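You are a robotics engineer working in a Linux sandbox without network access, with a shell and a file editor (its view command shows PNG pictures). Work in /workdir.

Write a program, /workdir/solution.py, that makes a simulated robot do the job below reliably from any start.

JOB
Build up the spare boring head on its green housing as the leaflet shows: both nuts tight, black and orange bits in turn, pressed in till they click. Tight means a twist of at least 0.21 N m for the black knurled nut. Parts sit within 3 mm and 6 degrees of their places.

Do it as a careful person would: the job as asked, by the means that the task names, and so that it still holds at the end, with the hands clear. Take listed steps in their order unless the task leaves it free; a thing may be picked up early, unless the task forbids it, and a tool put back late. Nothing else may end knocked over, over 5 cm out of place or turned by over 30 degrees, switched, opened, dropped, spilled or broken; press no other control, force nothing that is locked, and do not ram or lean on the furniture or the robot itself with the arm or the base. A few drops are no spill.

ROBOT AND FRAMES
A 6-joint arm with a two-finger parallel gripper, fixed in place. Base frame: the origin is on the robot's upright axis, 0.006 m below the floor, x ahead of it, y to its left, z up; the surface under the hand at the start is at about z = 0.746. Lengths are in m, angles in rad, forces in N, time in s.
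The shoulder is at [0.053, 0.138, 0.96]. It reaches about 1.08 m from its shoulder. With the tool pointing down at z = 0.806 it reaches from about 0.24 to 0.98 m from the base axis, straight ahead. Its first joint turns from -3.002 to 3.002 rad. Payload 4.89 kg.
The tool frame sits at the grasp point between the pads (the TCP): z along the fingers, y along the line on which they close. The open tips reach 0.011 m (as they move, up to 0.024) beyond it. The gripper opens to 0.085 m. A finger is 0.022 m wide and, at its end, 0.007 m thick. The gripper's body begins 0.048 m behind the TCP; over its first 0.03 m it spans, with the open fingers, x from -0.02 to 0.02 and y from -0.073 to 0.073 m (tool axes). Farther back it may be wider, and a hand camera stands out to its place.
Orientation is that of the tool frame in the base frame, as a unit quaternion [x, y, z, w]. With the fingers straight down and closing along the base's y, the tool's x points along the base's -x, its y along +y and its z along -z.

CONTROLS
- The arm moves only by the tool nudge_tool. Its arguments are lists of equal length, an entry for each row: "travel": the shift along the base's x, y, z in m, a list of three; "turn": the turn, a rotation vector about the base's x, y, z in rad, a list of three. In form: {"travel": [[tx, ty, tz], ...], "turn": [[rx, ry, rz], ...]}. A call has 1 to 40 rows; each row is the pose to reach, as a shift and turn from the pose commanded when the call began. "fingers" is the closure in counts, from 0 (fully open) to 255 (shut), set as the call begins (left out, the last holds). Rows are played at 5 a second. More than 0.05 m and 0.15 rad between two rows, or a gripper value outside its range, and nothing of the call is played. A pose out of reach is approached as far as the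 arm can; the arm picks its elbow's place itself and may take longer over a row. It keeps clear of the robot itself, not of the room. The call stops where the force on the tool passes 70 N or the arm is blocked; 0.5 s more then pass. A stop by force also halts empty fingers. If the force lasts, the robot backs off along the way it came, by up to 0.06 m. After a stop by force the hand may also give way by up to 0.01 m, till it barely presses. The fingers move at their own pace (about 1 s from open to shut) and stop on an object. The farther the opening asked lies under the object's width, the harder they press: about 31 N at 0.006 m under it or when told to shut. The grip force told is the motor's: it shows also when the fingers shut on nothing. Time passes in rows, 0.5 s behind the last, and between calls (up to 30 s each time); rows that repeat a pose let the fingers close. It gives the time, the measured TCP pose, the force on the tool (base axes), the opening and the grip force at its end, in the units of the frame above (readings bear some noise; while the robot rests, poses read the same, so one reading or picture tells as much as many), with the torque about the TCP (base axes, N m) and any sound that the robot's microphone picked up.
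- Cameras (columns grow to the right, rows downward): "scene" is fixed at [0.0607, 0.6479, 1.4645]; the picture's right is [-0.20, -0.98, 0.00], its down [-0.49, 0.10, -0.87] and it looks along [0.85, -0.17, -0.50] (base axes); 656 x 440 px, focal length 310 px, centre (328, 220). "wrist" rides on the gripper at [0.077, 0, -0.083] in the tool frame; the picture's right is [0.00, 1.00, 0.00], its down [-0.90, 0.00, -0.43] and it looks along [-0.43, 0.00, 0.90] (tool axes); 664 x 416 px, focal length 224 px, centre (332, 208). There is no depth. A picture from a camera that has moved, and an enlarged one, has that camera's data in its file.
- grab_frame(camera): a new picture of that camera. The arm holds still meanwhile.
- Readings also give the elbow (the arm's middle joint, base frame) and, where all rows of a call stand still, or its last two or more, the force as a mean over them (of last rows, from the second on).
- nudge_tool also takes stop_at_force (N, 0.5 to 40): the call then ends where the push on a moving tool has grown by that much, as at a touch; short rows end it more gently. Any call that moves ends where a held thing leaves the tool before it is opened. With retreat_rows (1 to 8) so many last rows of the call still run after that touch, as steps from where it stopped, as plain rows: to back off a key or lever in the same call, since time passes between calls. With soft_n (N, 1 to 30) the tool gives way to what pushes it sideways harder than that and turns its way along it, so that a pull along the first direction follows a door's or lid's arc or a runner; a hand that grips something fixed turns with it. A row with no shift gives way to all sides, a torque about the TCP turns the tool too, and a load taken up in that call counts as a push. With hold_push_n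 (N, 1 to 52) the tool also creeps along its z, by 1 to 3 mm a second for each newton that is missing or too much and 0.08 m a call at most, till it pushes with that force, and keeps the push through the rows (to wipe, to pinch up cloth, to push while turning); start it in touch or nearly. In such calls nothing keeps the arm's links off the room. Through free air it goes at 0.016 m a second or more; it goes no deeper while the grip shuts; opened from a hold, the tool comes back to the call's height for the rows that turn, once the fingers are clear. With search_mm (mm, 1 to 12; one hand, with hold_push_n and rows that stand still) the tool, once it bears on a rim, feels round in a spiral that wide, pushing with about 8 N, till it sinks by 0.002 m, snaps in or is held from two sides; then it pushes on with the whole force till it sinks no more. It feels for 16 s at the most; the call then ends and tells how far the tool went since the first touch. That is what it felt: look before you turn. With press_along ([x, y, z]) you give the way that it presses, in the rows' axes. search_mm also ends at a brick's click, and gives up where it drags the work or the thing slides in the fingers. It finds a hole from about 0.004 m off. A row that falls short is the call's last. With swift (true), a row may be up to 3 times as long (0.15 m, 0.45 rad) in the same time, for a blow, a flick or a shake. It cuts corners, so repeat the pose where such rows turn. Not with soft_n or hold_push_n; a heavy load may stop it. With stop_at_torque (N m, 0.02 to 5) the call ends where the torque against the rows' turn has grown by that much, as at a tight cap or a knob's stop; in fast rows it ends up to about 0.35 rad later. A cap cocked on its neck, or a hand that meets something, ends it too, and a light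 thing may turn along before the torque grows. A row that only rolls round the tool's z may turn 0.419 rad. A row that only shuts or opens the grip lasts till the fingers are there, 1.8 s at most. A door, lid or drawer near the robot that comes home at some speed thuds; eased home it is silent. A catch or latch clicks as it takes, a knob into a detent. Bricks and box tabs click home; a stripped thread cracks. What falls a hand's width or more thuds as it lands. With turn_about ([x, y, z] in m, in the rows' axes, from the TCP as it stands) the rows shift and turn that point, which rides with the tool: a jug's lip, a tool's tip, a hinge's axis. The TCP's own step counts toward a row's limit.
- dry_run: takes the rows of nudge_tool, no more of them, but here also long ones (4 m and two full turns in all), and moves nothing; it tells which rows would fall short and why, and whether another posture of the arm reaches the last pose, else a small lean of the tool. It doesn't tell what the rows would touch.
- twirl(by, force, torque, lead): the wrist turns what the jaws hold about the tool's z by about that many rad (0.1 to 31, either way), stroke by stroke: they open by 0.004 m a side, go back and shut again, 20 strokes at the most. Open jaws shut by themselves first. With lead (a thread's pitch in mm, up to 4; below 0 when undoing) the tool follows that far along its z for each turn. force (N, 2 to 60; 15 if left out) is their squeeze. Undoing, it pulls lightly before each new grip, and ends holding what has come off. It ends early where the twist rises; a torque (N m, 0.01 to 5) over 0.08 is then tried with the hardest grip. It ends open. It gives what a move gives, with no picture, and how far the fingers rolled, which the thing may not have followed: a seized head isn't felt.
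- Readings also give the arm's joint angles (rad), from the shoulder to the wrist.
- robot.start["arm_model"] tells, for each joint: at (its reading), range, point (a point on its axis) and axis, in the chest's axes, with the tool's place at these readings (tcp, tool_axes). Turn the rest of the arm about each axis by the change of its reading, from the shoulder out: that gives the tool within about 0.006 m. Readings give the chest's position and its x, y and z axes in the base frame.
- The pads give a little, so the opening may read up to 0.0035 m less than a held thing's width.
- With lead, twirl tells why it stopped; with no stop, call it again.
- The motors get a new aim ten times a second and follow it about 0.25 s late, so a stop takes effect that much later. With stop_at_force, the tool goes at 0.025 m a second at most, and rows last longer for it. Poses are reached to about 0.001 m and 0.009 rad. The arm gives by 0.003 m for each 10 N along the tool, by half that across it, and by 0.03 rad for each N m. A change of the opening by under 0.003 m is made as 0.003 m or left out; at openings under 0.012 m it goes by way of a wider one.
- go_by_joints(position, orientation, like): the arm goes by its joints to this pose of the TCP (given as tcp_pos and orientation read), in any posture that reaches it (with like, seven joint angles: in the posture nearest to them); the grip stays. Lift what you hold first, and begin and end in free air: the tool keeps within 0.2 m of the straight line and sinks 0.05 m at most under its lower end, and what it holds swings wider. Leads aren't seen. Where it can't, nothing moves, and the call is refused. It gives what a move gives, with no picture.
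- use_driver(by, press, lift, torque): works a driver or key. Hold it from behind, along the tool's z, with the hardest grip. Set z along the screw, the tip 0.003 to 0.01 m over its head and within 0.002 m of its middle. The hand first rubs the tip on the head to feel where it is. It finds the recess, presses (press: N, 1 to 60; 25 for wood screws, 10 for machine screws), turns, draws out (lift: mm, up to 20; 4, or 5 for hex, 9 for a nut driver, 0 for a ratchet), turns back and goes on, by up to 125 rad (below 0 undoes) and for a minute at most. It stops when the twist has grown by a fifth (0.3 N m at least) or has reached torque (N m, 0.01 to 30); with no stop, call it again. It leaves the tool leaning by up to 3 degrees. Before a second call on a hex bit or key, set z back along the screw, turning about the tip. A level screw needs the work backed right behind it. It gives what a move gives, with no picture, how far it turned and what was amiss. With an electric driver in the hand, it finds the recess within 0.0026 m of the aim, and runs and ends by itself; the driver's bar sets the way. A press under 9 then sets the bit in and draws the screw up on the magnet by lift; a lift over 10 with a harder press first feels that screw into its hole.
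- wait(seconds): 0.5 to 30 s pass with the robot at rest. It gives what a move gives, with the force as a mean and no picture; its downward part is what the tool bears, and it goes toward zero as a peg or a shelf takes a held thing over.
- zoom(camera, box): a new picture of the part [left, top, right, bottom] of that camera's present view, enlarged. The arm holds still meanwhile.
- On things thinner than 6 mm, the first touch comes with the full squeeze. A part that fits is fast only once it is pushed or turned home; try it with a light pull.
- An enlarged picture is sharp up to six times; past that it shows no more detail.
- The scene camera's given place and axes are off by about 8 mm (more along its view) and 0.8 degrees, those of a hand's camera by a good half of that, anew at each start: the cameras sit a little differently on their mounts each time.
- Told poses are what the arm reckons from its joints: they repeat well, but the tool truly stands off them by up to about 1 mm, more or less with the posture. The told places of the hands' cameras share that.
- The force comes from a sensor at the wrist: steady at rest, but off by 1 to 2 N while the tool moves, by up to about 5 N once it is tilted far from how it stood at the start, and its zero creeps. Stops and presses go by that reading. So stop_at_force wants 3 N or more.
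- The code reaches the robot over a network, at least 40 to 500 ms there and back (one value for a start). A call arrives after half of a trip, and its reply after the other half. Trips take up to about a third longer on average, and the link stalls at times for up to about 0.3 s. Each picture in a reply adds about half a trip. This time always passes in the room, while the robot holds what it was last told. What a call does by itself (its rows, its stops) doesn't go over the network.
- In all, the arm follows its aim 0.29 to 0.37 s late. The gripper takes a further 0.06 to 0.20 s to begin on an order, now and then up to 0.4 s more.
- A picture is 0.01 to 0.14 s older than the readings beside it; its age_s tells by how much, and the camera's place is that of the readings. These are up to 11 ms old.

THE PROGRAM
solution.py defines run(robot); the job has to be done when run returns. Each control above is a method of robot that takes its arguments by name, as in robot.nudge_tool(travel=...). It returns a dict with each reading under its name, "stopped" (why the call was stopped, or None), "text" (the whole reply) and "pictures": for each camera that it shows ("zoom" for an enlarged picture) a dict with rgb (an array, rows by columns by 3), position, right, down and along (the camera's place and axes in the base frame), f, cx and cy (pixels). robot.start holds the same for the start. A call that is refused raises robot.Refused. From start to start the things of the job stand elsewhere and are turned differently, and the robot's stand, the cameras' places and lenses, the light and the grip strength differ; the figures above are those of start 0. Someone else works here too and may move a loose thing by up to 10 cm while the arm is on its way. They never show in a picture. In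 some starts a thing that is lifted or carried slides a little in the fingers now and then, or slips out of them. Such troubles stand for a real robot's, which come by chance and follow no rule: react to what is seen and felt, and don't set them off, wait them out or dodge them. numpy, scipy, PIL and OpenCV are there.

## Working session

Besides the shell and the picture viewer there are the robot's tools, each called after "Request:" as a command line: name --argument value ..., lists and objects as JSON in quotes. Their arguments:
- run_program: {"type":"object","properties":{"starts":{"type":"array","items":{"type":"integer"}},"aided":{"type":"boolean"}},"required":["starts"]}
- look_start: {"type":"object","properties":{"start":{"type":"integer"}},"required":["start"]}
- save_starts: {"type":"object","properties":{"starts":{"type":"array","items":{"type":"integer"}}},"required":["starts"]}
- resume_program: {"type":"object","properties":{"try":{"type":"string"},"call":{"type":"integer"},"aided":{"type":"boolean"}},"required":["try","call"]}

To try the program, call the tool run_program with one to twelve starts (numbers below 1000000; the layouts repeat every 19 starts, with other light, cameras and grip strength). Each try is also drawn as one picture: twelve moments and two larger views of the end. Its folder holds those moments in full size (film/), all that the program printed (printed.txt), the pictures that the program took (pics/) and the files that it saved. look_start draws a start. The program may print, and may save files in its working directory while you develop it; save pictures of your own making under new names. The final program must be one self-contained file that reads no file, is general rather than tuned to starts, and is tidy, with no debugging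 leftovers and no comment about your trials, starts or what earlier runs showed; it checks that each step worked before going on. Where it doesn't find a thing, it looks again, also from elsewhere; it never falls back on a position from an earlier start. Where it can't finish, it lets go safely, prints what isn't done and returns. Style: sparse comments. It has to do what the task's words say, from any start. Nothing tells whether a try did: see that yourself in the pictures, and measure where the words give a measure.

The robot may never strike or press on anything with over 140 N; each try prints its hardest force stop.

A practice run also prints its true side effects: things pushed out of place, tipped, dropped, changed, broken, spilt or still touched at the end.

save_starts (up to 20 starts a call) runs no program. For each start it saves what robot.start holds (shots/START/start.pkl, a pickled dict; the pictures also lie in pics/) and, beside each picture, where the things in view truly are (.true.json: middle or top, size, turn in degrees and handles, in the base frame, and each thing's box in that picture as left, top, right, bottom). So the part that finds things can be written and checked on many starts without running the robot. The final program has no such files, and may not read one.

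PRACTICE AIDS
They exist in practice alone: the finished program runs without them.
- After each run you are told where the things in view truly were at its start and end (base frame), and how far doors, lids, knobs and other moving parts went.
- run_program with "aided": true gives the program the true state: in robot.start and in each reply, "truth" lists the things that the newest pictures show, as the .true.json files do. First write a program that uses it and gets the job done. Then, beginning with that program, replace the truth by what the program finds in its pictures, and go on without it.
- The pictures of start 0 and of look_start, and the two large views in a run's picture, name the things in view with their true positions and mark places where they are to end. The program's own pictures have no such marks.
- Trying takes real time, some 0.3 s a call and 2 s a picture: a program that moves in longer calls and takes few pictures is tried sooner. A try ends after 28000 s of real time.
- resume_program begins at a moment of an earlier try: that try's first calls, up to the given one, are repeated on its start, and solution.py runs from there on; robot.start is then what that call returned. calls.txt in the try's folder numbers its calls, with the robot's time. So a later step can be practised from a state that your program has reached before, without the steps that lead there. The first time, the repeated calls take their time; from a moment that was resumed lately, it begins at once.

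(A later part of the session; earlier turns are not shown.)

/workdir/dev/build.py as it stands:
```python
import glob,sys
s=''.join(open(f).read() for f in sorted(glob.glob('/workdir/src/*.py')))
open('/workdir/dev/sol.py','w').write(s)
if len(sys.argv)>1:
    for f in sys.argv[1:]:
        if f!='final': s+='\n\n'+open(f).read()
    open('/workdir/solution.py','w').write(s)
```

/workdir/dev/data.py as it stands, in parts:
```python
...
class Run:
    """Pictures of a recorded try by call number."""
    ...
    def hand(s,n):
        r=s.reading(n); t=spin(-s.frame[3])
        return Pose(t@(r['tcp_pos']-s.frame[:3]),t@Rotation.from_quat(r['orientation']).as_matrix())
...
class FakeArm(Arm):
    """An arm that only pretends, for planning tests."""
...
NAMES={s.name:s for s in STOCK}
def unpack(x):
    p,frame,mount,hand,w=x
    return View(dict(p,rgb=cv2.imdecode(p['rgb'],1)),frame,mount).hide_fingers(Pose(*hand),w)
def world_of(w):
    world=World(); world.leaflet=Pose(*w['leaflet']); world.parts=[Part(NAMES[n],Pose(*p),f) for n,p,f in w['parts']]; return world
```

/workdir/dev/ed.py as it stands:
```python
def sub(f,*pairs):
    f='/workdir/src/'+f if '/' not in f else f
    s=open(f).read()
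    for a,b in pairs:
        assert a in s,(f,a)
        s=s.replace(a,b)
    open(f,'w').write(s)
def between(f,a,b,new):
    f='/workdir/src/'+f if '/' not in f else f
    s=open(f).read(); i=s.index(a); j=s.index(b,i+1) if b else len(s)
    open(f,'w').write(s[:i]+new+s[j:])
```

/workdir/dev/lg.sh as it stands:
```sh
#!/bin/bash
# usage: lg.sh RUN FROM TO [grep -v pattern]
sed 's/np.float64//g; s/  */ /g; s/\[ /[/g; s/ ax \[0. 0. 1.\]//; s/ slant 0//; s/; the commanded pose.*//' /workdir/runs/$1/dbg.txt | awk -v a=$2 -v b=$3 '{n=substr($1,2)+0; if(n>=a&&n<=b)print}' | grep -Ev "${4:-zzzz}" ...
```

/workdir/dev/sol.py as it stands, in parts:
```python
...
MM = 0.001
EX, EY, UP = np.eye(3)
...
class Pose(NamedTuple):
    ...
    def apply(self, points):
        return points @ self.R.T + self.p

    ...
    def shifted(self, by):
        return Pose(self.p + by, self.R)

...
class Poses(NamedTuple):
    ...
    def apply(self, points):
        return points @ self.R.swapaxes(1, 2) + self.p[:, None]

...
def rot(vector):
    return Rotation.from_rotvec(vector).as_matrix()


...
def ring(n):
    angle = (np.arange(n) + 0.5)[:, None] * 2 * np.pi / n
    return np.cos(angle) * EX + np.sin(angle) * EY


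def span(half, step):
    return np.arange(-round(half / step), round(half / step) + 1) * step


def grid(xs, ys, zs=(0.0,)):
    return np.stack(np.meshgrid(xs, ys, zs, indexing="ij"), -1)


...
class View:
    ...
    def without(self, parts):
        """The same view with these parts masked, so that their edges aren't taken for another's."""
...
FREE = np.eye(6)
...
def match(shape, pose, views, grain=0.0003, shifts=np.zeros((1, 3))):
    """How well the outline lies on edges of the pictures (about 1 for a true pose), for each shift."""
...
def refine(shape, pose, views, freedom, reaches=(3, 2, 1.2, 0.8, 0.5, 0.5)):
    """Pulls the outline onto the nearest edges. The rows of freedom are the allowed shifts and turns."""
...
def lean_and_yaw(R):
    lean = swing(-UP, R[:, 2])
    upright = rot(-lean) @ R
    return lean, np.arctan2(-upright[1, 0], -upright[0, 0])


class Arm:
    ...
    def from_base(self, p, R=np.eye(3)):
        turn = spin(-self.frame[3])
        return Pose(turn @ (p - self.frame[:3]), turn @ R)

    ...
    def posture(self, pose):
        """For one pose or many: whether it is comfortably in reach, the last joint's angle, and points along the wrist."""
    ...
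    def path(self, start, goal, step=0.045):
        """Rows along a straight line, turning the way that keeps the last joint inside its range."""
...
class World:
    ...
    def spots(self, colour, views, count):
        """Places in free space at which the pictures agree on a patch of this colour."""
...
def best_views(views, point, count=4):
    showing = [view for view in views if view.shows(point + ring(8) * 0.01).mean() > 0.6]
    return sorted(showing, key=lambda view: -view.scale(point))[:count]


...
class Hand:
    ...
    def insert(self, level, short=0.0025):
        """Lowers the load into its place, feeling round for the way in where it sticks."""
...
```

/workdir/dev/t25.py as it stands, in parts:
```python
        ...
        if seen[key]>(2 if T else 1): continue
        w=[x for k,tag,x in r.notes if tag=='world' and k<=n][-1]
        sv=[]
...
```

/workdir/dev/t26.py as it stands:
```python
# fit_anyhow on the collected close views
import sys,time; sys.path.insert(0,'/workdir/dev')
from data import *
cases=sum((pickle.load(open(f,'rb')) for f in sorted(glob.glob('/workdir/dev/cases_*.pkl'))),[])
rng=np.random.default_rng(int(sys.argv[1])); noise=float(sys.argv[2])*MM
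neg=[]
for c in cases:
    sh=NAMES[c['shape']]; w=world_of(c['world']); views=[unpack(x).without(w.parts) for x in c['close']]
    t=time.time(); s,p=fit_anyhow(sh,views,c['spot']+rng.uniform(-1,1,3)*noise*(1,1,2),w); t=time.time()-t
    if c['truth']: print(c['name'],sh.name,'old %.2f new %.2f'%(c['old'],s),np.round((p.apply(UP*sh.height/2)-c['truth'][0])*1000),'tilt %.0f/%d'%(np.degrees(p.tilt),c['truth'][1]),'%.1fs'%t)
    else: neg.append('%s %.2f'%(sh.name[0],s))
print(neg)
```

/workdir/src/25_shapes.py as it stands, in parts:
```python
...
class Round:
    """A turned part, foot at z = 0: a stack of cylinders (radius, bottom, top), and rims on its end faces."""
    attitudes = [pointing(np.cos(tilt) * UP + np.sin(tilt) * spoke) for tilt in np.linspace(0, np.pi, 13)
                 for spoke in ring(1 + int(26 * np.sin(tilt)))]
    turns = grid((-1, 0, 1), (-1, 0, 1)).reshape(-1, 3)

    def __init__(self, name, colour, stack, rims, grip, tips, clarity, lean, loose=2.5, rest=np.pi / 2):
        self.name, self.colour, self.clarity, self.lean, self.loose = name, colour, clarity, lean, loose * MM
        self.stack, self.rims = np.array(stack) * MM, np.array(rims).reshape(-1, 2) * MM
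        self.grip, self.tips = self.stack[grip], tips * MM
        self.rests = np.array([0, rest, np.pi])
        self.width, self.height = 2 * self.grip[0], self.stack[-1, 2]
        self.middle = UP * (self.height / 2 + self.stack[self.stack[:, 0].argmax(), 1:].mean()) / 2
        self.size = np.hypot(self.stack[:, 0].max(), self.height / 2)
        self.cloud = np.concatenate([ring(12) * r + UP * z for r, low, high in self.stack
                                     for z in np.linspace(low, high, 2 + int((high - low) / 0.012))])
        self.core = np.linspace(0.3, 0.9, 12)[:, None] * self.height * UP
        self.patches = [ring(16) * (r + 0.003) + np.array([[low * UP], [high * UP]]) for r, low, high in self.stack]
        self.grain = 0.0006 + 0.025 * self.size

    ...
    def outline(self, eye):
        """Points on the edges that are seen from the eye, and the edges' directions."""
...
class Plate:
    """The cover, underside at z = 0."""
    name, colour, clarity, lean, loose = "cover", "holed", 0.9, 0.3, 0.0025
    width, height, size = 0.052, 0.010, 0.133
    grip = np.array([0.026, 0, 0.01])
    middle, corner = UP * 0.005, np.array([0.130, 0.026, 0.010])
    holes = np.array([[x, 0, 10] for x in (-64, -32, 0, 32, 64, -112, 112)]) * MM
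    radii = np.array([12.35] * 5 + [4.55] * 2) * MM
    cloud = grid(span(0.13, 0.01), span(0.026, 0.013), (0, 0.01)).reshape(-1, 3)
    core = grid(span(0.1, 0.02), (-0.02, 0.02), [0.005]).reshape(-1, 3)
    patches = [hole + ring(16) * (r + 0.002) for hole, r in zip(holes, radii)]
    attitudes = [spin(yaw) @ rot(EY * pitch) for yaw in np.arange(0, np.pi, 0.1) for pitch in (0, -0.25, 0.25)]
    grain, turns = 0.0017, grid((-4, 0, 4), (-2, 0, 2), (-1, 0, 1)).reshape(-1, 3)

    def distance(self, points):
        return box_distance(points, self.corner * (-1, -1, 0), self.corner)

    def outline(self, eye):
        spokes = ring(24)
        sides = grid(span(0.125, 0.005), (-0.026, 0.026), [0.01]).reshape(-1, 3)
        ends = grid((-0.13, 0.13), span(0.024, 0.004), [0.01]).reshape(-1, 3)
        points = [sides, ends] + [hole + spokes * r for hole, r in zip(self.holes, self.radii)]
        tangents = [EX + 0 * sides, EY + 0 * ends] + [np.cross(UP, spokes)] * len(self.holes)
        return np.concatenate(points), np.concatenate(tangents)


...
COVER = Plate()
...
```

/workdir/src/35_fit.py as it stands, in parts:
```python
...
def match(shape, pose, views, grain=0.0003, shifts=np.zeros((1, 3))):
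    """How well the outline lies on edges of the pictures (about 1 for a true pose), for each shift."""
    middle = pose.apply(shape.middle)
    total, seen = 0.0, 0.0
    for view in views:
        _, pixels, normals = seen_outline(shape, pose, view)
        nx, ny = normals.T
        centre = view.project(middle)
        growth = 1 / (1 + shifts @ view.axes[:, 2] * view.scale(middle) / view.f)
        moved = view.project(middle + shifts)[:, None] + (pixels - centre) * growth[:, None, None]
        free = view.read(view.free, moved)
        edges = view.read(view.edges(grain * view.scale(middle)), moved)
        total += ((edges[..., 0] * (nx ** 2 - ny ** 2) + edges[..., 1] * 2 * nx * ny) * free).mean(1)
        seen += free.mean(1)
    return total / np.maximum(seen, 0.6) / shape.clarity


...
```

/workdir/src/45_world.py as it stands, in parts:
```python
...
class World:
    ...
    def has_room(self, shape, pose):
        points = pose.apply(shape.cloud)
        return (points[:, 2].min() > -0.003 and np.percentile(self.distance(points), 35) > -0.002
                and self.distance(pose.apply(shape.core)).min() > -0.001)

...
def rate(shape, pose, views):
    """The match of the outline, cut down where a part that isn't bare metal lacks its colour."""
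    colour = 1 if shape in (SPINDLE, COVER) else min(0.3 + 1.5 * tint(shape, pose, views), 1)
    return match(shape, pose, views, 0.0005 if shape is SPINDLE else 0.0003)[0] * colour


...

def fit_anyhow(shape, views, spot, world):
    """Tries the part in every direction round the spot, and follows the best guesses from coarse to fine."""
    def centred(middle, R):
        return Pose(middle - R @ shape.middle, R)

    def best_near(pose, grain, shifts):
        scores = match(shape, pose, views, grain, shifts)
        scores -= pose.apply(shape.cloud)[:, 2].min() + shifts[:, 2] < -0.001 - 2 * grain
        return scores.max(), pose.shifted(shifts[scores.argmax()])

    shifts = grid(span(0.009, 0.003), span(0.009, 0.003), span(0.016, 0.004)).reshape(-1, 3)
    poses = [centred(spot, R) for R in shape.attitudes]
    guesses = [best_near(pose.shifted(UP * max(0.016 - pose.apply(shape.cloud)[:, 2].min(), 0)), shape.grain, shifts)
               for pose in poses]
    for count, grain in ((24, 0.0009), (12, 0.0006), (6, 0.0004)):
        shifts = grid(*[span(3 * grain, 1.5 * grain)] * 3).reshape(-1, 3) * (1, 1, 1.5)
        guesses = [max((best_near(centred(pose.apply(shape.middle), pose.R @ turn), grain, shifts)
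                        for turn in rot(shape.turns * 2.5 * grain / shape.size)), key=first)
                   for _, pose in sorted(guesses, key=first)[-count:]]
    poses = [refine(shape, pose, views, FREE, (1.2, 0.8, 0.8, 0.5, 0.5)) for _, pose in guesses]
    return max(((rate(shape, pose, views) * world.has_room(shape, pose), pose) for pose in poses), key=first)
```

```bash
cd /workdir && cat > /tmp/e.py <<'E'
import sys; sys.path.insert(0,'/workdir/dev')
from ed import *
between('45_world.py','def fit_anyhow',None,'''def fit_anyhow(shape, views, spot, world):
    """Tries the part in every direction round the spot, then again round the best fits."""
    def centred(middle, R):
        return Pose(middle - R @ shape.middle, R)

    def finished(pose):
        score, pose = polish(shape, pose, views)
        return score - (not world.has_room(shape, pose)), pose

    shifts = grid(span(0.0105, 0.0035), span(0.0105, 0.0035), span(0.016, 0.004)).reshape(-1, 3)
    guesses = []
    for R in shape.attitudes:
        pose = centred(spot, R)
        pose = pose.shifted(UP * max(0.016 - pose.apply(shape.cloud)[:, 2].min(), 0))
        scores = match(shape, pose, views, shape.grain * MM, shifts)
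        guesses.append((scores.max(), pose.shifted(shifts[scores.argmax()])))
    reaches = shape.grain * np.array([2.3, 1.8, 1.8, 1.2, 1.2, 0.7])
    fits = [finished(refine(shape, pose, views, FREE, reaches)) for pose in distinct(shape, guesses, 20)]
    fits += [finished(centred(pose.apply(shape.middle), pose.R @ turn))
             for pose in distinct(shape, fits, 2) for turn in rot(ring(6) * 0.003 / shape.size)]
    return max(fits, key=first)


def distinct(shape, fits, count):
    """The best poses that point different ways."""
    axis, poses = 0 if shape is COVER else 2, []
    for _, pose in sorted(fits, key=first, reverse=True):
        if len(poses) < count and all(pose.R[:, axis] @ other.R[:, axis] < np.cos(0.008 / shape.size) for other in poses):
            poses.append(pose)
    return poses


def polish(shape, pose, views):
    """Frees a nearly right pose from highlights, which pull harder than a faint outline."""
    shifts = grid(span(0.0032, 0.0008), span(0.0032, 0.0008), span(0.0045, 0.0015)).reshape(-1, 3)
    for _ in range(2):
        pose = pose.shifted(shifts[match(shape, pose, views, shifts=shifts).argmax()])
        pose = refine(shape, pose, views, FREE, (0.8, 0.8, 0.5, 0.5))
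    return rate(shape, pose, views), pose

''')
sub('25_shapes.py',('self.grain = 0.0006 + 0.025 * self.size','self.grain = 1.7 if self.size > 0.03 else 1.0'),
('''    turns = grid((-1, 0, 1), (-1, 0, 1)).reshape(-1, 3)
''',''),('''    grain, turns = 0.0017, grid((-4, 0, 4), (-2, 0, 2), (-1, 0, 1)).reshape(-1, 3)
''','''    grain = 1.7
'''))
E
python3 /tmp/e.py && (python3 dev/t26.py 0 0 > /tmp/o1 & python3 dev/t26.py 1 6 > /tmp/o2; wait; paste /tmp/o1 <(cut -d' ' -f5- /tmp/o2))
```

```text
013:9:89 spindle old 1.09 new 0.64 [ 8. 11. 33.] tilt 56/77 3.7s	new 0.67 [ 6. 11. 34.] tilt 57/77 3.8s
013:9:304 spindle old 0.97 new -0.09 [3. 9. 5.] tilt 141/100 3.4s	new -0.06 [-5.  3. -2.] tilt 105/100 3.4s
014:0:210 spindle old 0.65 new 0.97 [0. 1. 1.] tilt 81/81 3.7s	new 0.97 [0. 1. 1.] tilt 81/81 3.7s
014:0:274 spindle old 0.69 new 0.90 [-0.  1. -0.] tilt 81/81 3.8s	new 0.95 [-0.  1.  0.] tilt 81/81 3.7s
014:0:462 spindle old 1.04 new 1.06 [ 0.  0. -0.] tilt 100/100 3.5s	new 1.02 [ 0.  0. -0.] tilt 100/100 3.7s
014:0:881 bush old 0.33 new 0.69 [-0.  0. -0.] tilt 89/90 2.9s	new 0.69 [-0.  0. -0.] tilt 89/90 3.2s
014:0:933 bush old 0.31 new 0.71 [-0.  0. -0.] tilt 89/90 2.8s	new 0.71 [-0.  0. -0.] tilt 89/90 2.8s
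014:12:297 spindle old 1.18 new 0.27 [-3. -0.  1.] tilt 104/102 4.0s	new 0.12 [-1.  4. -5.] tilt 125/102 3.9s
014:12:340 spindle old 1.11 new 1.14 [ 1. -0.  0.] tilt 101/100 3.9s	new 1.14 [ 1. -0.  0.] tilt 101/100 4.0s
014:12:806 bush old 0.38 new 0.85 [ 1. -0. -0.] tilt 90/90 2.9s	new 0.54 [ 1. -0.  0.] tilt 92/90 2.9s
014:12:832 bush old 0.38 new 0.85 [ 1. -0. -0.] tilt 89/90 2.7s	new 0.85 [ 1. -0. -0.] tilt 89/90 2.7s
014:12:1176 orange bit old 0.86 new 0.13 [ 8. 24. 15.] tilt 105/90 3.6s	0.86 new 0.13 [ 8. 23. 14.] tilt 107/90 3.2s
014:15:89 spindle old 1.02 new 0.67 [ 1. -2. 13.] tilt 58/55 3.9s	new 0.69 [ 1. -3. 13.] tilt 57/55 4.1s
014:15:225 spindle old 1.00 new 1.00 [ 1. -0. -1.] tilt 54/55 3.7s	new 1.00 [ 1. -0. -1.] tilt 54/55 3.9s
014:15:553 nut old 0.48 new 0.95 [ 0.  0. -1.] tilt 91/90 2.5s	new 0.96 [ 0.  0. -1.] tilt 91/90 2.7s
014:15:579 nut old 0.47 new 0.93 [ 0.  1. -1.] tilt 91/90 2.8s	new 0.94 [ 0.  1. -1.] tilt 91/90 2.6s
014:16:124 spindle old 0.78 new 0.15 [ -2.  -7. -15.] tilt 167/140 3.7s	new 0.11 [ -6.  -5. -16.] tilt 163/140 3.4s
014:16:226 spindle old 1.04 new 1.04 [ 0. -1.  1.] tilt 101/101 3.9s	new 1.07 [ 0. -1.  1.] tilt 101/101 3.7s
014:16:271 spindle old 1.05 new 0.34 [ 0. -4. 23.] tilt 16/100 3.9s	new -0.10 [-4.  1. -2.] tilt 104/100 4.0s
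014:16:531 nut old 0.54 new 0.79 [-0. -1.  1.] tilt 124/125 2.8s	new 0.82 [-0. -1.  1.] tilt 124/125 2.8s
014:16:579 nut old 0.55 new 0.86 [-0. -1.  1.] tilt 124/125 2.8s	new 0.82 [-0. -1.  1.] tilt 124/125 3.0s
014:17:123 spindle old 0.97 new 0.68 [ 7.  0. 17.] tilt 19/100 4.1s	new 0.41 [14.  0. 18.] tilt 164/100 4.2s
014:17:227 spindle old 1.00 new 0.36 [11. 13. 23.] tilt 24/100 4.1s	new -0.33 [-5. -2. -3.] tilt 134/100 3.9s
014:17:579 nut old 0.88 new 0.86 [-1. -1. -1.] tilt 90/90 3.0s	new 0.86 [-1. -1. -1.] tilt 90/90 2.6s
014:17:687 nut old 0.87 new 0.89 [-0. -0. -1.] tilt 91/90 2.8s	new 0.89 [-0. -0. -1.] tilt 91/90 2.6s
014:17:882 bush old 0.44 new 0.77 [-0.  0. -1.] tilt 70/69 2.9s	new 0.79 [-0.  0. -1.] tilt 70/69 2.8s
014:17:959 bush old 0.78 new 0.05 [-18.  -0.  13.] tilt 106/0 3.1s	new 0.06 [-15.  -0.  16.] tilt 59/0 2.8s
014:17:1177 bush old 0.34 new 0.80 [-1. -0. -0.] tilt 70/69 3.2s	new 0.80 [-1. -0. -0.] tilt 70/69 2.8s
014:17:1254 bush old 0.34 new 0.80 [-1. -0. -0.] tilt 69/69 3.0s	new 0.80 [-1. -0. -0.] tilt 69/69 3.2s
014:5:89 spindle old 1.09 new 0.43 [-13.  -7.  10.] tilt 28/0 3.9s	new -0.18 [ -6.   2. -23.] tilt 161/0 3.7s
014:5:227 spindle old 1.09 new -0.03 [-1. -3. -5.] tilt 122/100 4.1s	new -0.06 [-0. -3. -5.] tilt 121/100 4.1s
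014:5:362 spindle old 1.06 new 1.10 [-1. -1.  0.] tilt 101/100 4.4s	new 1.10 [-1. -1.  0.] tilt 101/100 4.1s
014:5:651 bush old 0.42 new 0.84 [-0.  0. -1.] tilt 90/90 3.5s	new 0.83 [-0.  0. -1.] tilt 91/90 2.9s
014:5:677 bush old 0.41 new 0.82 [-1.  0. -1.] tilt 91/90 3.2s	new 0.82 [-1.  0. -1.] tilt 91/90 2.9s
014:5:796 bush old 0.84 new 0.83 [-1. -0.  0.] tilt 71/70 3.5s	new 0.83 [-1. -0.  0.] tilt 71/70 3.2s
014:5:1011 bush old 0.42 new 0.78 [-1. -0. -0.] tilt 90/90 3.6s	new 0.78 [-1. -0. -0.] tilt 90/90 3.3s
014:5:1049 bush old 0.42 new 0.77 [-1. -0. -0.] tilt 90/90 2.9s	new 0.77 [-1. -0. -0.] tilt 90/90 3.3s
['s 0.32', 's 0.35', 's 0.67', 'b 0.34', 'b 0.28', 'b 0.36', 'b 0.34', 'b 0.27', 'n 0.15', 'n 0.13', 'n 0.28', 'n 0.21', 'b 0.20', 'b 0.34', 'b 0.35', 'b 0.31', 'b 0.31', 'b 0.22', 'b 0.27', 'b 0.09', 'b 0.29', 'b 0.22', 'b 0.18']	's 0.52', 'b 0.32', 'b 0.44', 'b 0.24', 'b 0.38', 'b 0.21', 'n 0.16', 'n 0.11', 'n 0.08', 'n 0.08', 'b 0.15', 'b 0.33', 'b 0.36', 'b 0.31', 'b 0.31', 'b 0.20', 'b 0.34', 'b 0.10', 'b 0.27', 'b 0.20', 'b 0.24']
```

```bash
cd /workdir && sed -i "s/if tag=='world' and k<=n\]\[-1\]/if tag=='world' and k==n][0]/" dev/t25.py && python3 dev/t25.py 013 014 >/dev/null && (python3 dev/t26.py 0 0 > /tmp/o1 & python3 dev/t26.py 1 6 > /tmp/o2; wait; paste /tmp/o1 <(cut -d' ' -f5- /tmp/o2) | sed 's/  */ /g; s/[0-9.]*s\t/|/; s/new//g; s/tilt//g')
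```

```text
013:9:89 spindle old 1.09  1.09 [-0. 1. -0.]  77/77 | 1.09 [-0. 1. -0.]  77/77 4.7s
013:9:304 spindle old 0.97  0.96 [-1. 1. 1.]  100/100 | 0.96 [-1. 1. 1.]  100/100 4.1s
014:0:210 spindle old 0.65  0.97 [0. 1. 1.]  81/81 | 0.97 [0. 1. 1.]  81/81 4.1s
014:0:274 spindle old 0.69  0.90 [-0. 1. -0.]  81/81 | 0.95 [-0. 1. 0.]  81/81 4.2s
014:0:462 spindle old 1.04  1.06 [ 0. 0. -0.]  100/100 | 1.02 [ 0. 0. -0.]  100/100 4.1s
014:0:881 bush old 0.33  0.69 [-0. 0. -0.]  89/90 | 0.69 [-0. 0. -0.]  89/90 3.1s
014:0:933 bush old 0.31  0.71 [-0. 0. -0.]  89/90 | 0.71 [-0. 0. -0.]  89/90 3.6s
014:12:297 spindle old 1.18  1.18 [ 1. -0. -0.]  102/102 | 1.18 [ 1. -0. -0.]  102/102 3.9s
014:12:340 spindle old 1.11  1.14 [ 1. -0. 0.]  101/100 | 1.14 [ 1. -0. 0.]  101/100 4.0s
014:12:806 bush old 0.38  0.85 [ 1. -0. -0.]  90/90 | 0.54 [ 1. -0. 0.]  92/90 3.0s
014:12:832 bush old 0.38  0.85 [ 1. -0. -0.]  89/90 | 0.85 [ 1. -0. -0.]  89/90 3.1s
014:12:1176 orange bit old 0.86  0.86 [ 1. -1. 0.]  90/90 |0.86  0.86 [ 1. -1. 0.]  90/90 3.0s
014:15:89 spindle old 1.02  1.02 [ 1. -0. -1.]  54/55 | 1.02 [ 1. -0. -1.]  54/55 3.6s
014:15:225 spindle old 1.00  1.00 [ 1. -0. -1.]  54/55 | 1.00 [ 1. -0. -1.]  54/55 3.9s
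014:15:553 nut old 0.48  0.95 [ 0. 0. -1.]  91/90 | 0.96 [ 0. 0. -1.]  91/90 2.8s
014:15:579 nut old 0.47  0.93 [ 0. 1. -1.]  91/90 | 0.94 [ 0. 1. -1.]  91/90 3.0s
014:16:124 spindle old 0.78  0.79 [-0. -1. -1.]  139/140 | 0.79 [-0. -1. -1.]  139/140 3.7s
014:16:226 spindle old 1.04  1.04 [ 0. -1. 1.]  101/101 | 1.07 [ 0. -1. 1.]  101/101 4.1s
014:16:271 spindle old 1.05  1.06 [ 1. -0. 1.]  100/100 | 1.06 [ 1. -0. 1.]  100/100 4.2s
014:16:531 nut old 0.54  0.79 [-0. -1. 1.]  124/125 | 0.82 [-0. -1. 1.]  124/125 3.0s
014:16:579 nut old 0.55  0.86 [-0. -1. 1.]  124/125 | 0.82 [-0. -1. 1.]  124/125 2.5s
014:17:123 spindle old 0.97  1.01 [-1. 0. -0.]  100/100 | 1.01 [-1. 0. -0.]  100/100 3.6s
014:17:227 spindle old 1.00  1.06 [-1. -1. -1.]  100/100 | 1.05 [-1. -1. -1.]  100/100 4.0s
014:17:579 nut old 0.88  0.86 [-1. -1. -1.]  90/90 | 0.86 [-1. -1. -1.]  90/90 2.8s
014:17:687 nut old 0.87  0.89 [-0. -0. -1.]  91/90 | 0.89 [-0. -0. -1.]  91/90 2.7s
014:17:882 bush old 0.44  0.77 [-0. 0. -1.]  70/69 | 0.79 [-0. 0. -1.]  70/69 3.1s
014:17:959 bush old 0.78  0.80 [-25. -15. 3.]  70/0 | 0.80 [-25. -15. 3.]  70/0 3.2s
014:17:1177 bush old 0.34  0.80 [-1. -0. -0.]  70/69 | 0.80 [-1. -0. -0.]  70/69 3.1s
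014:17:1254 bush old 0.34  0.80 [-1. -0. -0.]  69/69 | 0.80 [-1. -0. -0.]  69/69 3.1s
014:5:89 spindle old 1.09  1.22 [-1. 1. 1.]  2/0 | 1.22 [-1. 1. 1.]  2/0 4.0s
014:5:227 spindle old 1.09  1.07 [-1. -0. 0.]  101/100 | 1.07 [-1. -0. 0.]  101/100 4.4s
014:5:362 spindle old 1.06  1.10 [-1. -1. 0.]  101/100 | 1.10 [-1. -1. 0.]  101/100 3.9s
014:5:651 bush old 0.42  0.84 [-0. 0. -1.]  90/90 | 0.83 [-0. 0. -1.]  91/90 3.1s
014:5:677 bush old 0.41  0.82 [-1. 0. -1.]  91/90 | 0.82 [-1. 0. -1.]  91/90 3.9s
014:5:796 bush old 0.84  0.83 [-1. -0. 0.]  71/70 | 0.83 [-1. -0. 0.]  71/70 2.9s
014:5:1011 bush old 0.42  0.78 [-1. -0. -0.]  90/90 | 0.78 [-1. -0. -0.]  90/90 3.0s
014:5:1049 bush old 0.42  0.77 [-1. -0. -0.]  90/90 | 0.77 [-1. -0. -0.]  90/90 2.8s
['s 0.32', 's 0.35', 's 0.82', 'b 0.34', 'b 0.28', 'b 0.36', 'b 0.34', 'b 0.27', 'n 0.15', 'n 0.13', 'n 0.28', 'n 0.21', 'b 0.20', 'b 0.34', 'b 0.35', 'b 0.31', 'b 0.31', 'b 0.22', 'b 0.27', 'b 0.09', 'b 0.29', 'b 0.22', 'b 0.18']	's 0.49', 'b 0.32', 'b 0.44', 'b 0.24', 'b 0.38', 'b 0.21', 'n 0.16', 'n 0.11', 'n 0.08', 'n 0.08', 'b 0.15', 'b 0.33', 'b 0.36', 'b 0.31', 'b 0.31', 'b 0.20', 'b 0.34', 'b 0.10', 'b 0.27', 'b 0.20', 'b 0.24']
```

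```bash
cd /workdir && cat > /tmp/e.py <<'E'
import sys; sys.path.insert(0,'/workdir/dev')
from ed import *
sub('35_fit.py',('np.maximum(seen, 0.6)','np.maximum(seen, 0.25 + 0.35 * len(views))'))
E
python3 /tmp/e.py && cat > dev/t27.py <<'E'
# first stage of hunt on the collected survey views
import sys,time; sys.path.insert(0,'/workdir/dev')
from data import *
cases=sum((pickle.load(open(f,'rb')) for f in sorted(glob.glob('/workdir/dev/cases_*.pkl'))),[])
cases=[c for c in cases if c['truth'] and c['survey']]
for c in cases[int(sys.argv[1])::2]:
    sh=NAMES[c['shape']]; w=world_of(c['world']); views=[unpack(x) for x in c['survey']]; masked=[v.without(w.parts) for v in views]
    t=time.time(); out=[]
    for spot in w.spots(sh.colour,views,10):
        near=best_views(masked,spot,3)
        if len(near)<2: continue
        s,p=fit_anyhow(sh,near,spot,w)
        e=np.linalg.norm(p.apply(UP*sh.height/2)-c['truth'][0])*1000
        out.append(('*%.2f(%.0f,%.0f)'%(s,e,np.linalg.norm(spot-c['truth'][0])*1000)) if e<25 else '%.2f'%max(s,0))
    print(c['name'],sh.name,len(views),' '.join(out).replace('0.','.'),'%.0fs'%(time.time()-t))
E
python3 dev/t27.py 0 > /tmp/o1 & python3 dev/t27.py 1 > /tmp/o2; wait; cat /tmp/o1 /tmp/o2 | sort
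```

```text
013:9:304 spindle 3 *1.01(5,13) .81 1.35 .61 .55 .47 .75 .70 .89 26s
013:9:89 spindle 10 *.90(8,11) .60 .64 .54 .59 .63 .69 .49 .37 .56 34s
014:0:210 spindle 3 *.90(1,13) .61 .62 .49 .47 .62 .53 .47 .65 .48 29s
014:0:274 spindle 10 *.87(1,11) .64 .39 .65 .42 .37 .64 .43 .61 .67 34s
014:0:881 bush 3 *.57(0,2) .17 .17 10s
014:0:933 bush 10 *.53(3,2) .45 .47 .45 .45 .49 .43 .36 .18 .29 25s
014:12:1176 orange bit 3 *.91(1,12) .38 .22 7s
014:12:297 spindle 3 *1.17(1,8) .59 .61 .54 .60 .92 .56 .36 .47 .61 32s
014:12:832 bush 3 *.63(4,15) .19 7s
014:15:579 nut 3 *.76(2,2) .34 .29 .40 .37 .46 .20 .52 .26 .36 22s
014:15:89 spindle 10 *.94(1,14) .43 .51 .56 .47 .60 .35 .37 .67 .39 30s
014:16:124 spindle 3 *1.08(1,21) *1.11(0,22) .47 .52 .47 .46 .66 .54 .70 .64 35s
014:16:271 spindle 3 *.97(1,12) .71 .66 .57 .39 .60 .58 .51 .55 35s
014:16:579 nut 3 *.83(1,6) .26 .23 .62 .34 .28 .31 .23 .32 .22 22s
014:17:1177 bush 10 *.59(2,1) .50 .47 .48 .45 .46 .41 .52 .36 .42 20s
014:17:123 spindle 3 *1.09(1,13) *1.12(2,19) .66 .82 .82 .47 .48 .62 .54 .59 32s
014:17:1254 bush 10 *.60(2,1) .53 .46 .45 .54 .46 .47 .37 .42 18s
014:17:227 spindle 3 *1.08(3,13) .56 .59 .54 .54 .78 .58 20s
014:17:882 bush 3 *.72(1,4) .26 .58 .43 .48 .37 .23 .35 .26 .28 22s
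014:17:959 bush 10 .65 .52 .51 .46 .50 .53 .52 .46 .27 .22 23s
014:5:1049 bush 3 *.62(3,16) .72 .54 .21 .25 .41 12s
014:5:227 spindle 3 *.97(1,17) .66 .72 .59 .44 .75 .65 .55 .73 .67 31s
014:5:677 bush 3 *.54(3,15) 3s
014:5:796 bush 3 *.76(1,2) .69 .65 .22 .15 .27 .40 .17 .30 21s
014:5:89 spindle 10 *1.11(2,22) .53 .58 .60 .49 .36 .43 .41 .38 .37 30s
```

```bash
cd /workdir && cat > /tmp/a.py <<'E'
import sys; sys.path.insert(0,'/workdir/dev')
from data import *
r=Run('/workdir/runs/014_start12')
a=FakeArm(r.frame); print(r.frame)
w=world_of([x for k,t,x in r.notes if t=='world' and k<789][-1]); print('leaflet',w.leaflet)
for n in range(780,794):
    e=r.ev[n]; print(n,e[0],len(e[1].get('travel',[])),{k:v for k,v in e[1].items() if k not in('travel','turn')})
    if e[0]=='nudge_tool':
        h=r.hand(n); l,y=lean_and_yaw(h.R)
        print('   ',np.round(h.p*1000),'z',np.round(h.R[:,2],2),'elbow',np.round(a.from_base(np.array(e[2]['elbow'])).p*1000),e[2]['joint angles'],e[2]['stopped'],e[2]['ft_force'])
        if e[2]['stopped']: print(np.round(a.posture(h)[2]*1000))
E
python3 /tmp/a.py; ls runs/014_start12 runs/014_start12/film
```

```text
[0.46100229 0.43360592 0.74048709 0.05302572]
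leaflet Pose(p=array([0.055, 0.225, 0.   ]), R=array([[ 0.99595273,  0.08987855,  0.        ],
       [-0.08987855,  0.99595273,  0.        ],
       [ 0.        ,  0.        ,  1.        ]]))
780 nudge_tool 19 {}
    [ 11. 130. 108.] z [ 0.71 -0.   -0.7 ] elbow [-258. -193.  544.] [0.949, 0.703, 0.0, 1.819, 3.084, 2.161, -2.423] None [4.7, 1.1, -1.9]
781 nudge_tool 2 {}
    [ 11. 131.  48.] z [ 0.71 -0.   -0.7 ] elbow [-234. -164.  507.] [0.949, 0.826, 0.0, 1.808, 3.197, 2.161, -2.421] None [4.5, 1.4, -2.0]
782 nudge_tool 2 {}
    [ 11. 131.  48.] z [ 0.71 -0.   -0.7 ] elbow [-234. -164.  507.] [0.949, 0.827, 0.0, 1.808, 3.197, 2.161, -2.421] None [4.5, 1.3, -1.6]
783 nudge_tool 1 {}
    [ 11. 131.  48.] z [ 0.71 -0.   -0.7 ] elbow [-234. -164.  507.] [0.949, 0.827, 0.0, 1.808, 3.197, 2.161, -2.421] None [4.5, 1.5, -2.0]
784 zoom 0 {'camera': 'wrist', 'box': [233, 185, 414, 298]}
785 nudge_tool 1 {}
    [ 11. 131.  39.] z [ 0.71 -0.   -0.7 ] elbow [-231. -158.  501.] [0.949, 0.845, 0.0, 1.805, 3.213, 2.161, -2.421] None [4.5, 1.3, -1.8]
786 nudge_tool 1 {}
    [ 11. 130.  37.] z [ 0.71 -0.   -0.7 ] elbow [-230. -159.  501.] [0.948, 0.848, 0.0, 1.805, 3.217, 2.161, -2.423] None [4.2, 1.5, -2.1]
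787 nudge_tool 1 {}
    [ 11. 130.  36.] z [ 0.71 -0.   -0.7 ] elbow [-229. -158.  499.] [0.948, 0.852, 0.0, 1.805, 3.22, 2.161, -2.423] None [4.3, 1.2, -1.8]
788 nudge_tool 1 {}
    [ 11. 130.  34.] z [ 0.71 -0.   -0.7 ] elbow [-229. -157.  499.] [0.948, 0.855, 0.0, 1.805, 3.222, 2.161, -2.423] None [4.1, 1.3, -1.7]
789 nudge_tool 5 {'stop_at_force': 4}
    [ 12. 132.  44.] z [ 0.72  0.01 -0.7 ] elbow [-231. -161.  503.] [0.948, 0.841, 0.0, 1.805, 3.224, 2.159, -2.423] stopped in row 5: the arm was blocked (forearm on something outside); the commanded pose is now the measured one [4.6, 1.5, -2.4]
[[-161.  130.  212.]
 [-187.   98.  185.]
 [-214.   65.  158.]
 [-161.   23.  158.]
 [-109.  -19.  158.]]
790 nudge_tool 2 {}
    [ 12. 132.  44.] z [ 0.72  0.01 -0.7 ] elbow [-231. -161.  503.] [0.948, 0.841, 0.0, 1.805, 3.224, 2.161, -2.423] None [4.7, 1.7, -2.6]
791 nudge_tool 3 {'fingers': 129}
    [ 12. 132.  44.] z [ 0.72  0.01 -0.7 ] elbow [-231. -161.  503.] [0.948, 0.841, 0.0, 1.805, 3.224, 2.161, -2.423] None [4.6, 1.5, -2.0]
792 nudge_tool 3 {}
    [ 12. 132. 107.] z [ 0.72  0.01 -0.7 ] elbow [-256. -190.  542.] [0.948, 0.712, 0.0, 1.817, 3.105, 2.159, -2.423] None [4.0, 1.4, -1.6]
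793 nudge_tool 3 {'fingers': 0}
    [ 12. 132. 107.] z [ 0.72  0.01 -0.7 ] elbow [-256. -190.  542.] [0.949, 0.712, 0.0, 1.817, 3.105, 2.161, -2.423] None [4.6, 1.3, -1.9]
runs/014_start12:
calls.txt
dbg.txt
events.pkl
film
film.png
pics
printed.txt
solution.py

runs/014_start12/film:
00_0s.png
01_41s.png
02_117s.png
03_187s.png
04_365s.png
05_560s.png
06_777s.png
07_995s.png
08_1396s.png
09_1718s.png
10_2225s.png
11_2401s.png
```

```bash
cd /workdir && bash dev/lg.sh 014_start12 700 1140 'likeness|settle|confirm|pick|take_stock|inspect' | tail -42; grep -h "twist_home\|heights" runs/014_start{0,5,17}/dbg.txt | sed 's/  */ /g' | cut -c1-170 | tail -20
```

```text
[709 1524s] take 0.52 [347.3 99.7 0. ] ([345.7 99.7 31.8] yaw -0 slant 7) clear 29.8 w 0.0296 grip [2.1 -0. 31.9] lean 7
[722 1546s] lower 4 left 2.8 [55.1 129.9 -0.2] [0.3 0.6 -0.4]
[724 1550s] park ([55.1 129.9 -0.2] ax [0.001 -0.005 1. ])
[738 1572s] take 0.54 [54.9 129.5 0. ] ([54.9 129.5 30.6] yaw 10) clear 30.0 w 0.0293 grip [-0.2 0. 30.7] lean 0
[740 1575s] DROPPING bush ([54.8 128.9 83.2] ax [0. -0. 1.])
[741 1578s] HEARD thud
[743 1582s] > recover MISHAP the bush isn't properly in the fingers ([56.6 129.3 113.8] yaw 10) 0.0
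[777 1634s] take 0.42 [38.2 195. 18. ] ([39.8 186.2 26.5] yaw 100 slant 45) clear 9.4 w 0.0296 grip [-0.1 -0. 12.2] lean 135
[789 1658s] STOPPED stopped in row 5: the arm was blocked (forearm on something outside)
[790 1660s] lower 4 left 23.9 [21. 132. 35.4] [4.7 1.2 -2.5]
[792 1664s] park ([21. 132. 35.4] ax [1. 0. 0.012])
[806 1690s] > recover MISHAP the bush is no longer where it was ([32.9 131.4 144.7] yaw 136 slant 6) 0.0846
[912 1862s] take 0.8 [20.6 123.3 15.4] ([51.5 118.3 26. ] yaw -9 slant 45) clear 8.3 w 0.0296 grip [15.3 0. 29.8] lean 45
[925 1885s] lower 4 left 3.8 [20.1 130.2 0.8] [4.3 1.1 -0.7]
[927 1890s] park ([20.1 130.2 0.8] ax [0.004 0.002 1. ])
[941 1913s] take 0.58 [21.3 130.1 0. ] ([21.3 130.1 30.6] yaw 20) clear 30.0 w 0.03 grip [0.4 0. 30.4] lean 0
[953 1934s] lower 6 left 2.6 [64. 0.4 55.6] [-0.1 0.4 -0.2]
[964 1952s] heights [-0. 1.1 -0.8] [-0.3 0.9 7. ] [0.4 0.6 7.7] [-0. 0.8 -0.7] [0. 0.7 -0.5] [0.61 0.71 0.69 0.64 0.67]
[972 1976s] twist_home [(93.8), (94.0), (85.8), (85.8), (85.8)]
[982 1998s] twist_home [(91.3), (91.4), (85.7), (85.7), (85.8)]
[992 2014s] heights [0. 0.7 -0.2] [-0.7 -0.1 -0.2] [-0.1 0.3 3. ] [-0.2 0.5 -0.3] [-0.2 0.4 -0.1] [0.66 0.62 0.66 0.63 0.65]
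[1000 2038s] twist_home [(86.4), (87.5), (85.8), (85.8), (85.8)]
[1010 2054s] heights [0.1 0.7 -0.2] [-0.6 -0. -0. ] [0.5 0. 3.2] [-0.1 0.5 -0.2] [-0.2 0.3 0.1] [0.66 0.62 0.68 0.63 0.66]
[1018 2077s] twist_home [(85.6), (85.9), (85.7), (85.7), (85.7)]
[1028 2093s] heights [-0.1 0.9 -0.3] [-0.8 0.1 -0.3] [0.5 0.2 3. ] [-0.2 0.8 -0.4] [-0.3 0.7 -0.3] [0.66 0.64 0.69 0.64 0.67]
[1036 2117s] twist_home [(85.7), (86.3), (85.8), (85.8), (85.8)]
[1046 2133s] heights [-0. 1. -0.3] [-0.7 0.2 -0. ] [0.6 0.2 3. ] [-0.1 0.8 -0.2] [-0.3 0.7 0. ] [0.65 0.64 0.67 0.64 0.65]
[1054 2156s] twist_home [(86.6), (87.0), (85.8), (85.8), (85.8)]
[1064 2172s] heights [-0.1 0.8 -0.3] [-0.7 0.1 -0.2] [0.5 0.1 1.5] [-0.2 0.6 -0.2] [-0.3 0.4 0. ] [0.64 0.62 0.66 0.62 0.65]
[1078 2197s] take 0.99 [209.9 -115.6 5. ] ([209.9 -115.6 54.3] yaw 110) clear 7.6 w 0.0156 grip [0.4 0. 49.5] lean 0
[1080 2201s] DROPPING black bit ([210.1 -115.4 78.8] ax [-0.007 -0.003 1. ])
[1083 2206s] > recover MISHAP the black bit isn't properly in the fingers ([208.4 -113.1 132.5] yaw 110) 0.0
[1112 2250s] take 0.93 [209.8 -115.8 5. ] ([209.8 -115.8 54.3] yaw 90) clear 7.6 w 0.0156 grip [0.5 0. 49. ] lean 0
[1124 2271s] lower 6 left 4.0 [-63.8 0.1 76. ] [-0.1 -0. -1.9]
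[1125 2273s] HEARD snap
[1126 2275s] lower 18 left -0.4 [-63.9 0.5 71.6] [0.2 0.1 -0.4]
[508 577s] heights [ 0.2 -0.4 1.1] [-0.3 0.2 1. ] [-0.3 -0.3 1. ] [ 0.4 -0.1 0.9] [ 0.4 -0.4 0.8] [0.95 0.91 0.94 0.92 0.94]
[580 657s] heights [-0.5 0.2 0.1] [0.69]
[733 1145s] heights [ 0. 0.1 -0.4] [ 0.2 0.1 -0.7] [0.83 0.84]
[857 1284s] heights [ 0.3 0.6 -0.1] [0.7 0.4 8.4] None None None [0.56 0.72 0.09 0.08 0.08]
[965 1402s] twist_home [np.float64(95.8), np.float64(95.9), np.float64(86.0), np.float64(85.9), np.float64(86.0)]
[1029 1475s] heights [-0. 0.8 -0.6] [ 0.3 0.9 -0.3] [0.4 0.3 0. ] None None [0.61 0.63 0.66 0.08 0.08]
[401 494s] heights [ 0.3 0.6 -0.7] [-0.3 0.8 -1.6] [-0.3 0.3 -0.3] [-0.4 0.4 -0.3] [-0.6 0.4 -0.5] [1.06 0.89 1.05 1.02 0.96]
[473 580s] heights [-0.2 -0. 0. ] [0.8]
[569 1015s] heights [-0.1 0.5 -1.3] [ 0.1 -0. -0.6] [0.91 0.93]
[772 1254s] heights None None None None None [0.09 0.09 0.09 0.08 0.12]
[359 496s] heights [-0. 0.7 0.1] [0.2 0.6 0. ] [-0.3 0.3 0.2] [0. 0. 0.2] [0.4 0.4 0.3] [0.9 0.83 0.84 0.84 0.9 ]
[431 594s] heights [-0.2 0.2 -0.4] [0.69]
[771 1372s] heights [ 0. -0.3 -0.2] [ 0.1 -0. -0.4] [0.92 0.87]
```

```bash
cd /workdir && bash dev/lg.sh 013_start0 440 2000 'likeness|settle|confirm|pick|take_stock|inspect' | head -40; grep -n "def install" -A32 runs/013_start0/solution.py | head -60
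```

```text
[444 814s] take 1.07 [67.9 -65.1 0. ] ([67.9 -65.1 30.6] yaw 100) clear 9.4 w 0.0297 grip [-0.2 -0. 30.8] lean 0
[456 828s] lower 6 left 1.5 [-0.3 0.2 54.5] [-1.2 -0.2 0.5]
[474 849s] take 1.08 [142.6 101.9 0. ] ([142.6 101.9 30.6] yaw 150) clear 15.9 w 0.0297 grip [-0.3 0. 31.2] lean 0
[486 862s] lower 6 left 1.2 [31.9 0.2 54.2] [-1. 0.3 0.7]
[504 884s] take 1.08 [249.5 155.8 0. ] ([249.5 155.8 30.6] yaw 150) clear 13.2 w 0.0297 grip [-0.2 0. 30.6] lean 0
[516 897s] lower 6 left 4.8 [63.7 0.1 57.8] [-0.9 -0.2 -1.4]
[527 910s] heights [0.4 0.6 4.2] [0.7 0.4 3. ] [0.4 0.9 -0.7] [0.4 0.9 -0.8] [0.4 0.7 5.3] [0.66 0.65 0.65 0.66 0.71]
[541 926s] take 0.72 [-63.9 -0.1 57.2] ([-63.9 -0.1 91.7] yaw 170) clear 7.3 w 0.0297 grip [-0.1 -0. 34.8] lean 0
[553 938s] lower 6 left 4.6 [-64.5 0.3 57.6] [-0.5 0.6 -1.4]
[570 954s] take 0.62 [-31.8 -0.3 56. ] ([-31.8 -0.3 90.6] yaw 170) clear 6.1 w 0.0291 grip [-0.2 -0. 34.6] lean 0
[582 966s] lower 6 left 4.0 [-32.3 -0.5 57. ] [-0.8 -0.4 -1.5]
[599 982s] take 0.78 [63.9 0.3 58.3] ([63.9 0.3 88.8] yaw 160) clear 4.3 w 0.0291 grip [-0. -0. 30.8] lean 0
[611 994s] lower 6 left 7.4 [64.3 0.2 60.4] [-0.7 0.5 -0.5]
[618 1017s] lower 6 left -0.5 [65.3 -0.3 52.5] [-2.5 -4.4 0.3]
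[629 1030s] heights [0. 0.8 5.2] [0.2 0.1 5.1] [0.3 0.7 -0.1] [0.3 0.7 -0.2] [0.2 0.3 2.5] [0.66 0.65 0.64 0.66 0.67]
[643 1045s] take 0.71 [-64.1 0.3 58.2] ([-64.1 0.3 88.8] yaw 160) clear 4.4 w 0.03 grip [0.6 -0. 31. ] lean 0
[655 1057s] lower 6 left 3.4 [-64.1 -0.4 56.4] [-1.3 0.7 -0.4]
[672 1074s] take 0.72 [-31.6 -0.2 58.1] ([-31.6 -0.2 88.7] yaw 160) clear 4.3 w 0.0297 grip [-0.6 -0. 31.2] lean 0
[684 1086s] lower 6 left 8.0 [-31.8 0.1 61. ] [-0.4 -0.3 -0. ]
[691 1108s] lower 6 left 1.5 [-32.2 0.1 54.5] [-3.2 0.4 -0.5]
[708 1125s] take 0.74 [64.1 0.1 55.5] ([64.1 0.1 90.1] yaw 160) clear 5.6 w 0.0291 grip [-0.2 -0. 34.2] lean 0
[720 1137s] lower 6 left 7.5 [64.4 -0.2 60.5] [-1. -1.2 -0.8]
[727 1160s] lower 6 left 0.8 [64.2 0.1 53.8] [-0.7 -0.1 0.4]
[738 1172s] heights [0. -0.1 3.1] [0.4 0.5 1.4] [0.4 0.8 -0.6] [0.5 0.8 -0.5] [0.3 0.3 0.7] [0.64 0.63 0.68 0.66 0.66]
[752 1187s] take 0.7 [-64.2 -0.3 56.1] ([-64.2 -0.3 90.7] yaw 160) clear 6.3 w 0.0297 grip [-0.2 -0. 34.1] lean 0
[764 1199s] lower 6 left -0.4 [-64.7 0.3 52.6] [-0.8 0.1 0.3]
1377:    def install(self, seat):
1378-        hand = self.hand
1379-        self.arm.heard.clear()
1380-        if seat.shape in (SPINDLE, COVER, BUSH) or not seat.part:
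1381-            self.fetch(seat)
1382-            if not hand.insert(seat.foot[2], seat.shape.loose):
1383-                raise Mishap(f"the {seat.shape.name} didn't go in")
1384-        if seat.shape is NUT:
1385-            self.tighten(seat)
1386-        elif seat.shape in (BLACK_BIT, ORANGE_BIT):
1387-            self.press_home(seat)
1388-        else:
1389-            self.leave(seat)
1390-        seat.part.pose, seat.done = Pose(seat.foot), True
1391-        hand.rise(seat.foot[2] + seat.shape.height + 0.01)
1392-
1393-    def leave(self, seat):
1394-        seat.part = self.hand.release()
1395-        seat.part.fitted = True
1396-
1397-    def fetch(self, seat):
1398-        """Brings a part to its seat, setting it down and taking it anew until the grip suits."""
1399-        part, seat.part = seat.part or self.next_loose(seat.shape), None
1400-        for _ in range(5):
1401-            self.pick(part)
1402-            place = Pose(seat.foot + UP * seat.short)
1403-            if self.hand.load.lean < seat.shape.lean + 0.03 and self.hand.bring([place], seat.entry - seat.short):
1404-                return
1405-            part = self.hand.park()
1406-        raise Mishap(f"the {seat.shape.name} couldn't be gripped in a useful way")
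1407-
1408-    def next_loose(self, shape):
1409-        for offset in ((0, 0), (0.05, 0.04), None):
```

```bash
cd /workdir && grep -h "bears_twist" runs/01[34]_*/dbg.txt | sed 's/np.float64//g; s/  */ /g' | cut -c1-190 | head -16; grep -h "STOPPED" runs/01[34]_*/dbg.txt | sed 's/^\[[^]]*\]//; s/[0-9.]\+/N/g' | sort | uniq -c | sort -rn | head; grep -h "HEARD" runs/01[34]_*/dbg.txt | sed 's/^\[[^]]*\]//' | sort | uniq -c
```

```text
[307 490s] bears_twist True [(0.0, -0.094), (0.08, -0.094), (-0.2, -0.07), (-0.01, -0.079)]
[345 692s] bears_twist True [(0.0, -0.648), (0.11, -0.648), (-0.16, -0.635), (-0.01, -0.641)]
[336 595s] bears_twist True [(-0.03, -0.087), (-0.09, -0.087), (-0.25, -0.063), (-0.03, -0.073)]
[403 849s] bears_twist True [(-0.03, -0.689), (-0.08, -0.691), (-0.19, -0.681), (-0.03, -0.684)]
[307 523s] bears_twist True [(0.0, -0.398), (0.12, -0.4), (-0.15, -0.386), (0.01, -0.394)]
[347 731s] bears_twist True [(0.01, -0.311), (0.08, -0.311), (-0.11, -0.295), (0.01, -0.295)]
[650 898s] bears_twist True [(0.01, 2.635), (-0.01, 2.632), (0.0, -0.19), (-0.01, -0.188), (-0.02, -0.188), (-0.06, -0.19), (0.37, -0.187), (-0.01, -0.176)]
[715 1128s] bears_twist True [(-0.02, 2.684), (-0.02, 2.683), (-0.01, 0.305), (-0.02, 0.307), (-0.02, 0.307), (0.1, 0.305), (0.36, 0.309), (-0.02, 0.318)]
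[516 1032s] bears_twist True [(0.01, 2.639), (0.02, -0.024), (0.01, -0.024), (0.01, -0.024), (-0.04, -0.024), (0.09, -0.021), (0.33, -0.009), (0.02, 0.003)]
[557 1267s] bears_twist True [(0.0, 2.615), (0.02, -0.737), (0.03, -0.733), (0.03, -0.733), (0.02, -0.735), (0.21, -0.733), (0.31, -0.724), (0.01, -0.712)]
[471 711s] bears_twist True [(-0.02, 2.574), (-0.02, 2.574), (-0.02, 0.192), (-0.01, 0.194), (-0.02, 0.194), (-0.07, 0.192), (0.34, 0.199), (-0.02, 0.216)]
[512 777s] bears_twist True [(0.0, 2.705), (0.0, -0.581), (0.02, -0.579), (0.02, -0.579), (0.2, -0.585), (0.15, -0.585), (0.46, -0.579), (-0.01, -0.562)]
[496 844s] bears_twist True [(0.0, 2.625), (0.0, 2.62), (0.0, 0.208), (0.0, 0.208), (-0.01, 0.208), (0.04, 0.208), (0.28, 0.209), (-0.01, 0.22)]
[753 1351s] bears_twist True [(0.01, 2.698), (0.01, 2.709), (0.01, 0.895), (0.02, 0.894), (0.02, 0.892), (-0.02, 0.892), (0.33, 0.899), (0.02, 0.909)]
[511 789s] bears_twist True [(0.01, 2.562), (-0.01, 2.569), (-0.01, -0.398), (0.0, -0.398), (0.0, -0.398), (0.09, -0.398), (0.46, -0.394), (-0.01, -0.384)]
[551 997s] bears_twist True [(0.0, 2.628), (0.0, 2.625), (0.01, -0.384), (0.01, -0.382), (0.0, -0.382), (-0.15, -0.38), (0.29, -0.372), (0.0, -0.367)]
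     16  STOPPED the twist at the wrist rose to the torque asked for
      6  STOPPED stopped in row N: the torque grew by the amount asked; the commanded pose is now the measured one
      6  STOPPED stopped in row N: the held thing left the tool; the commanded pose is now the measured one
      3  STOPPED stopped in row N: it sank and bears again, or is held from two sides; the commanded pose is now the measured one
      1  STOPPED stopped in row N: the arm was blocked (forearm on something outside); the commanded pose is now the measured one
      6  HEARD snap
     13  HEARD thud
```

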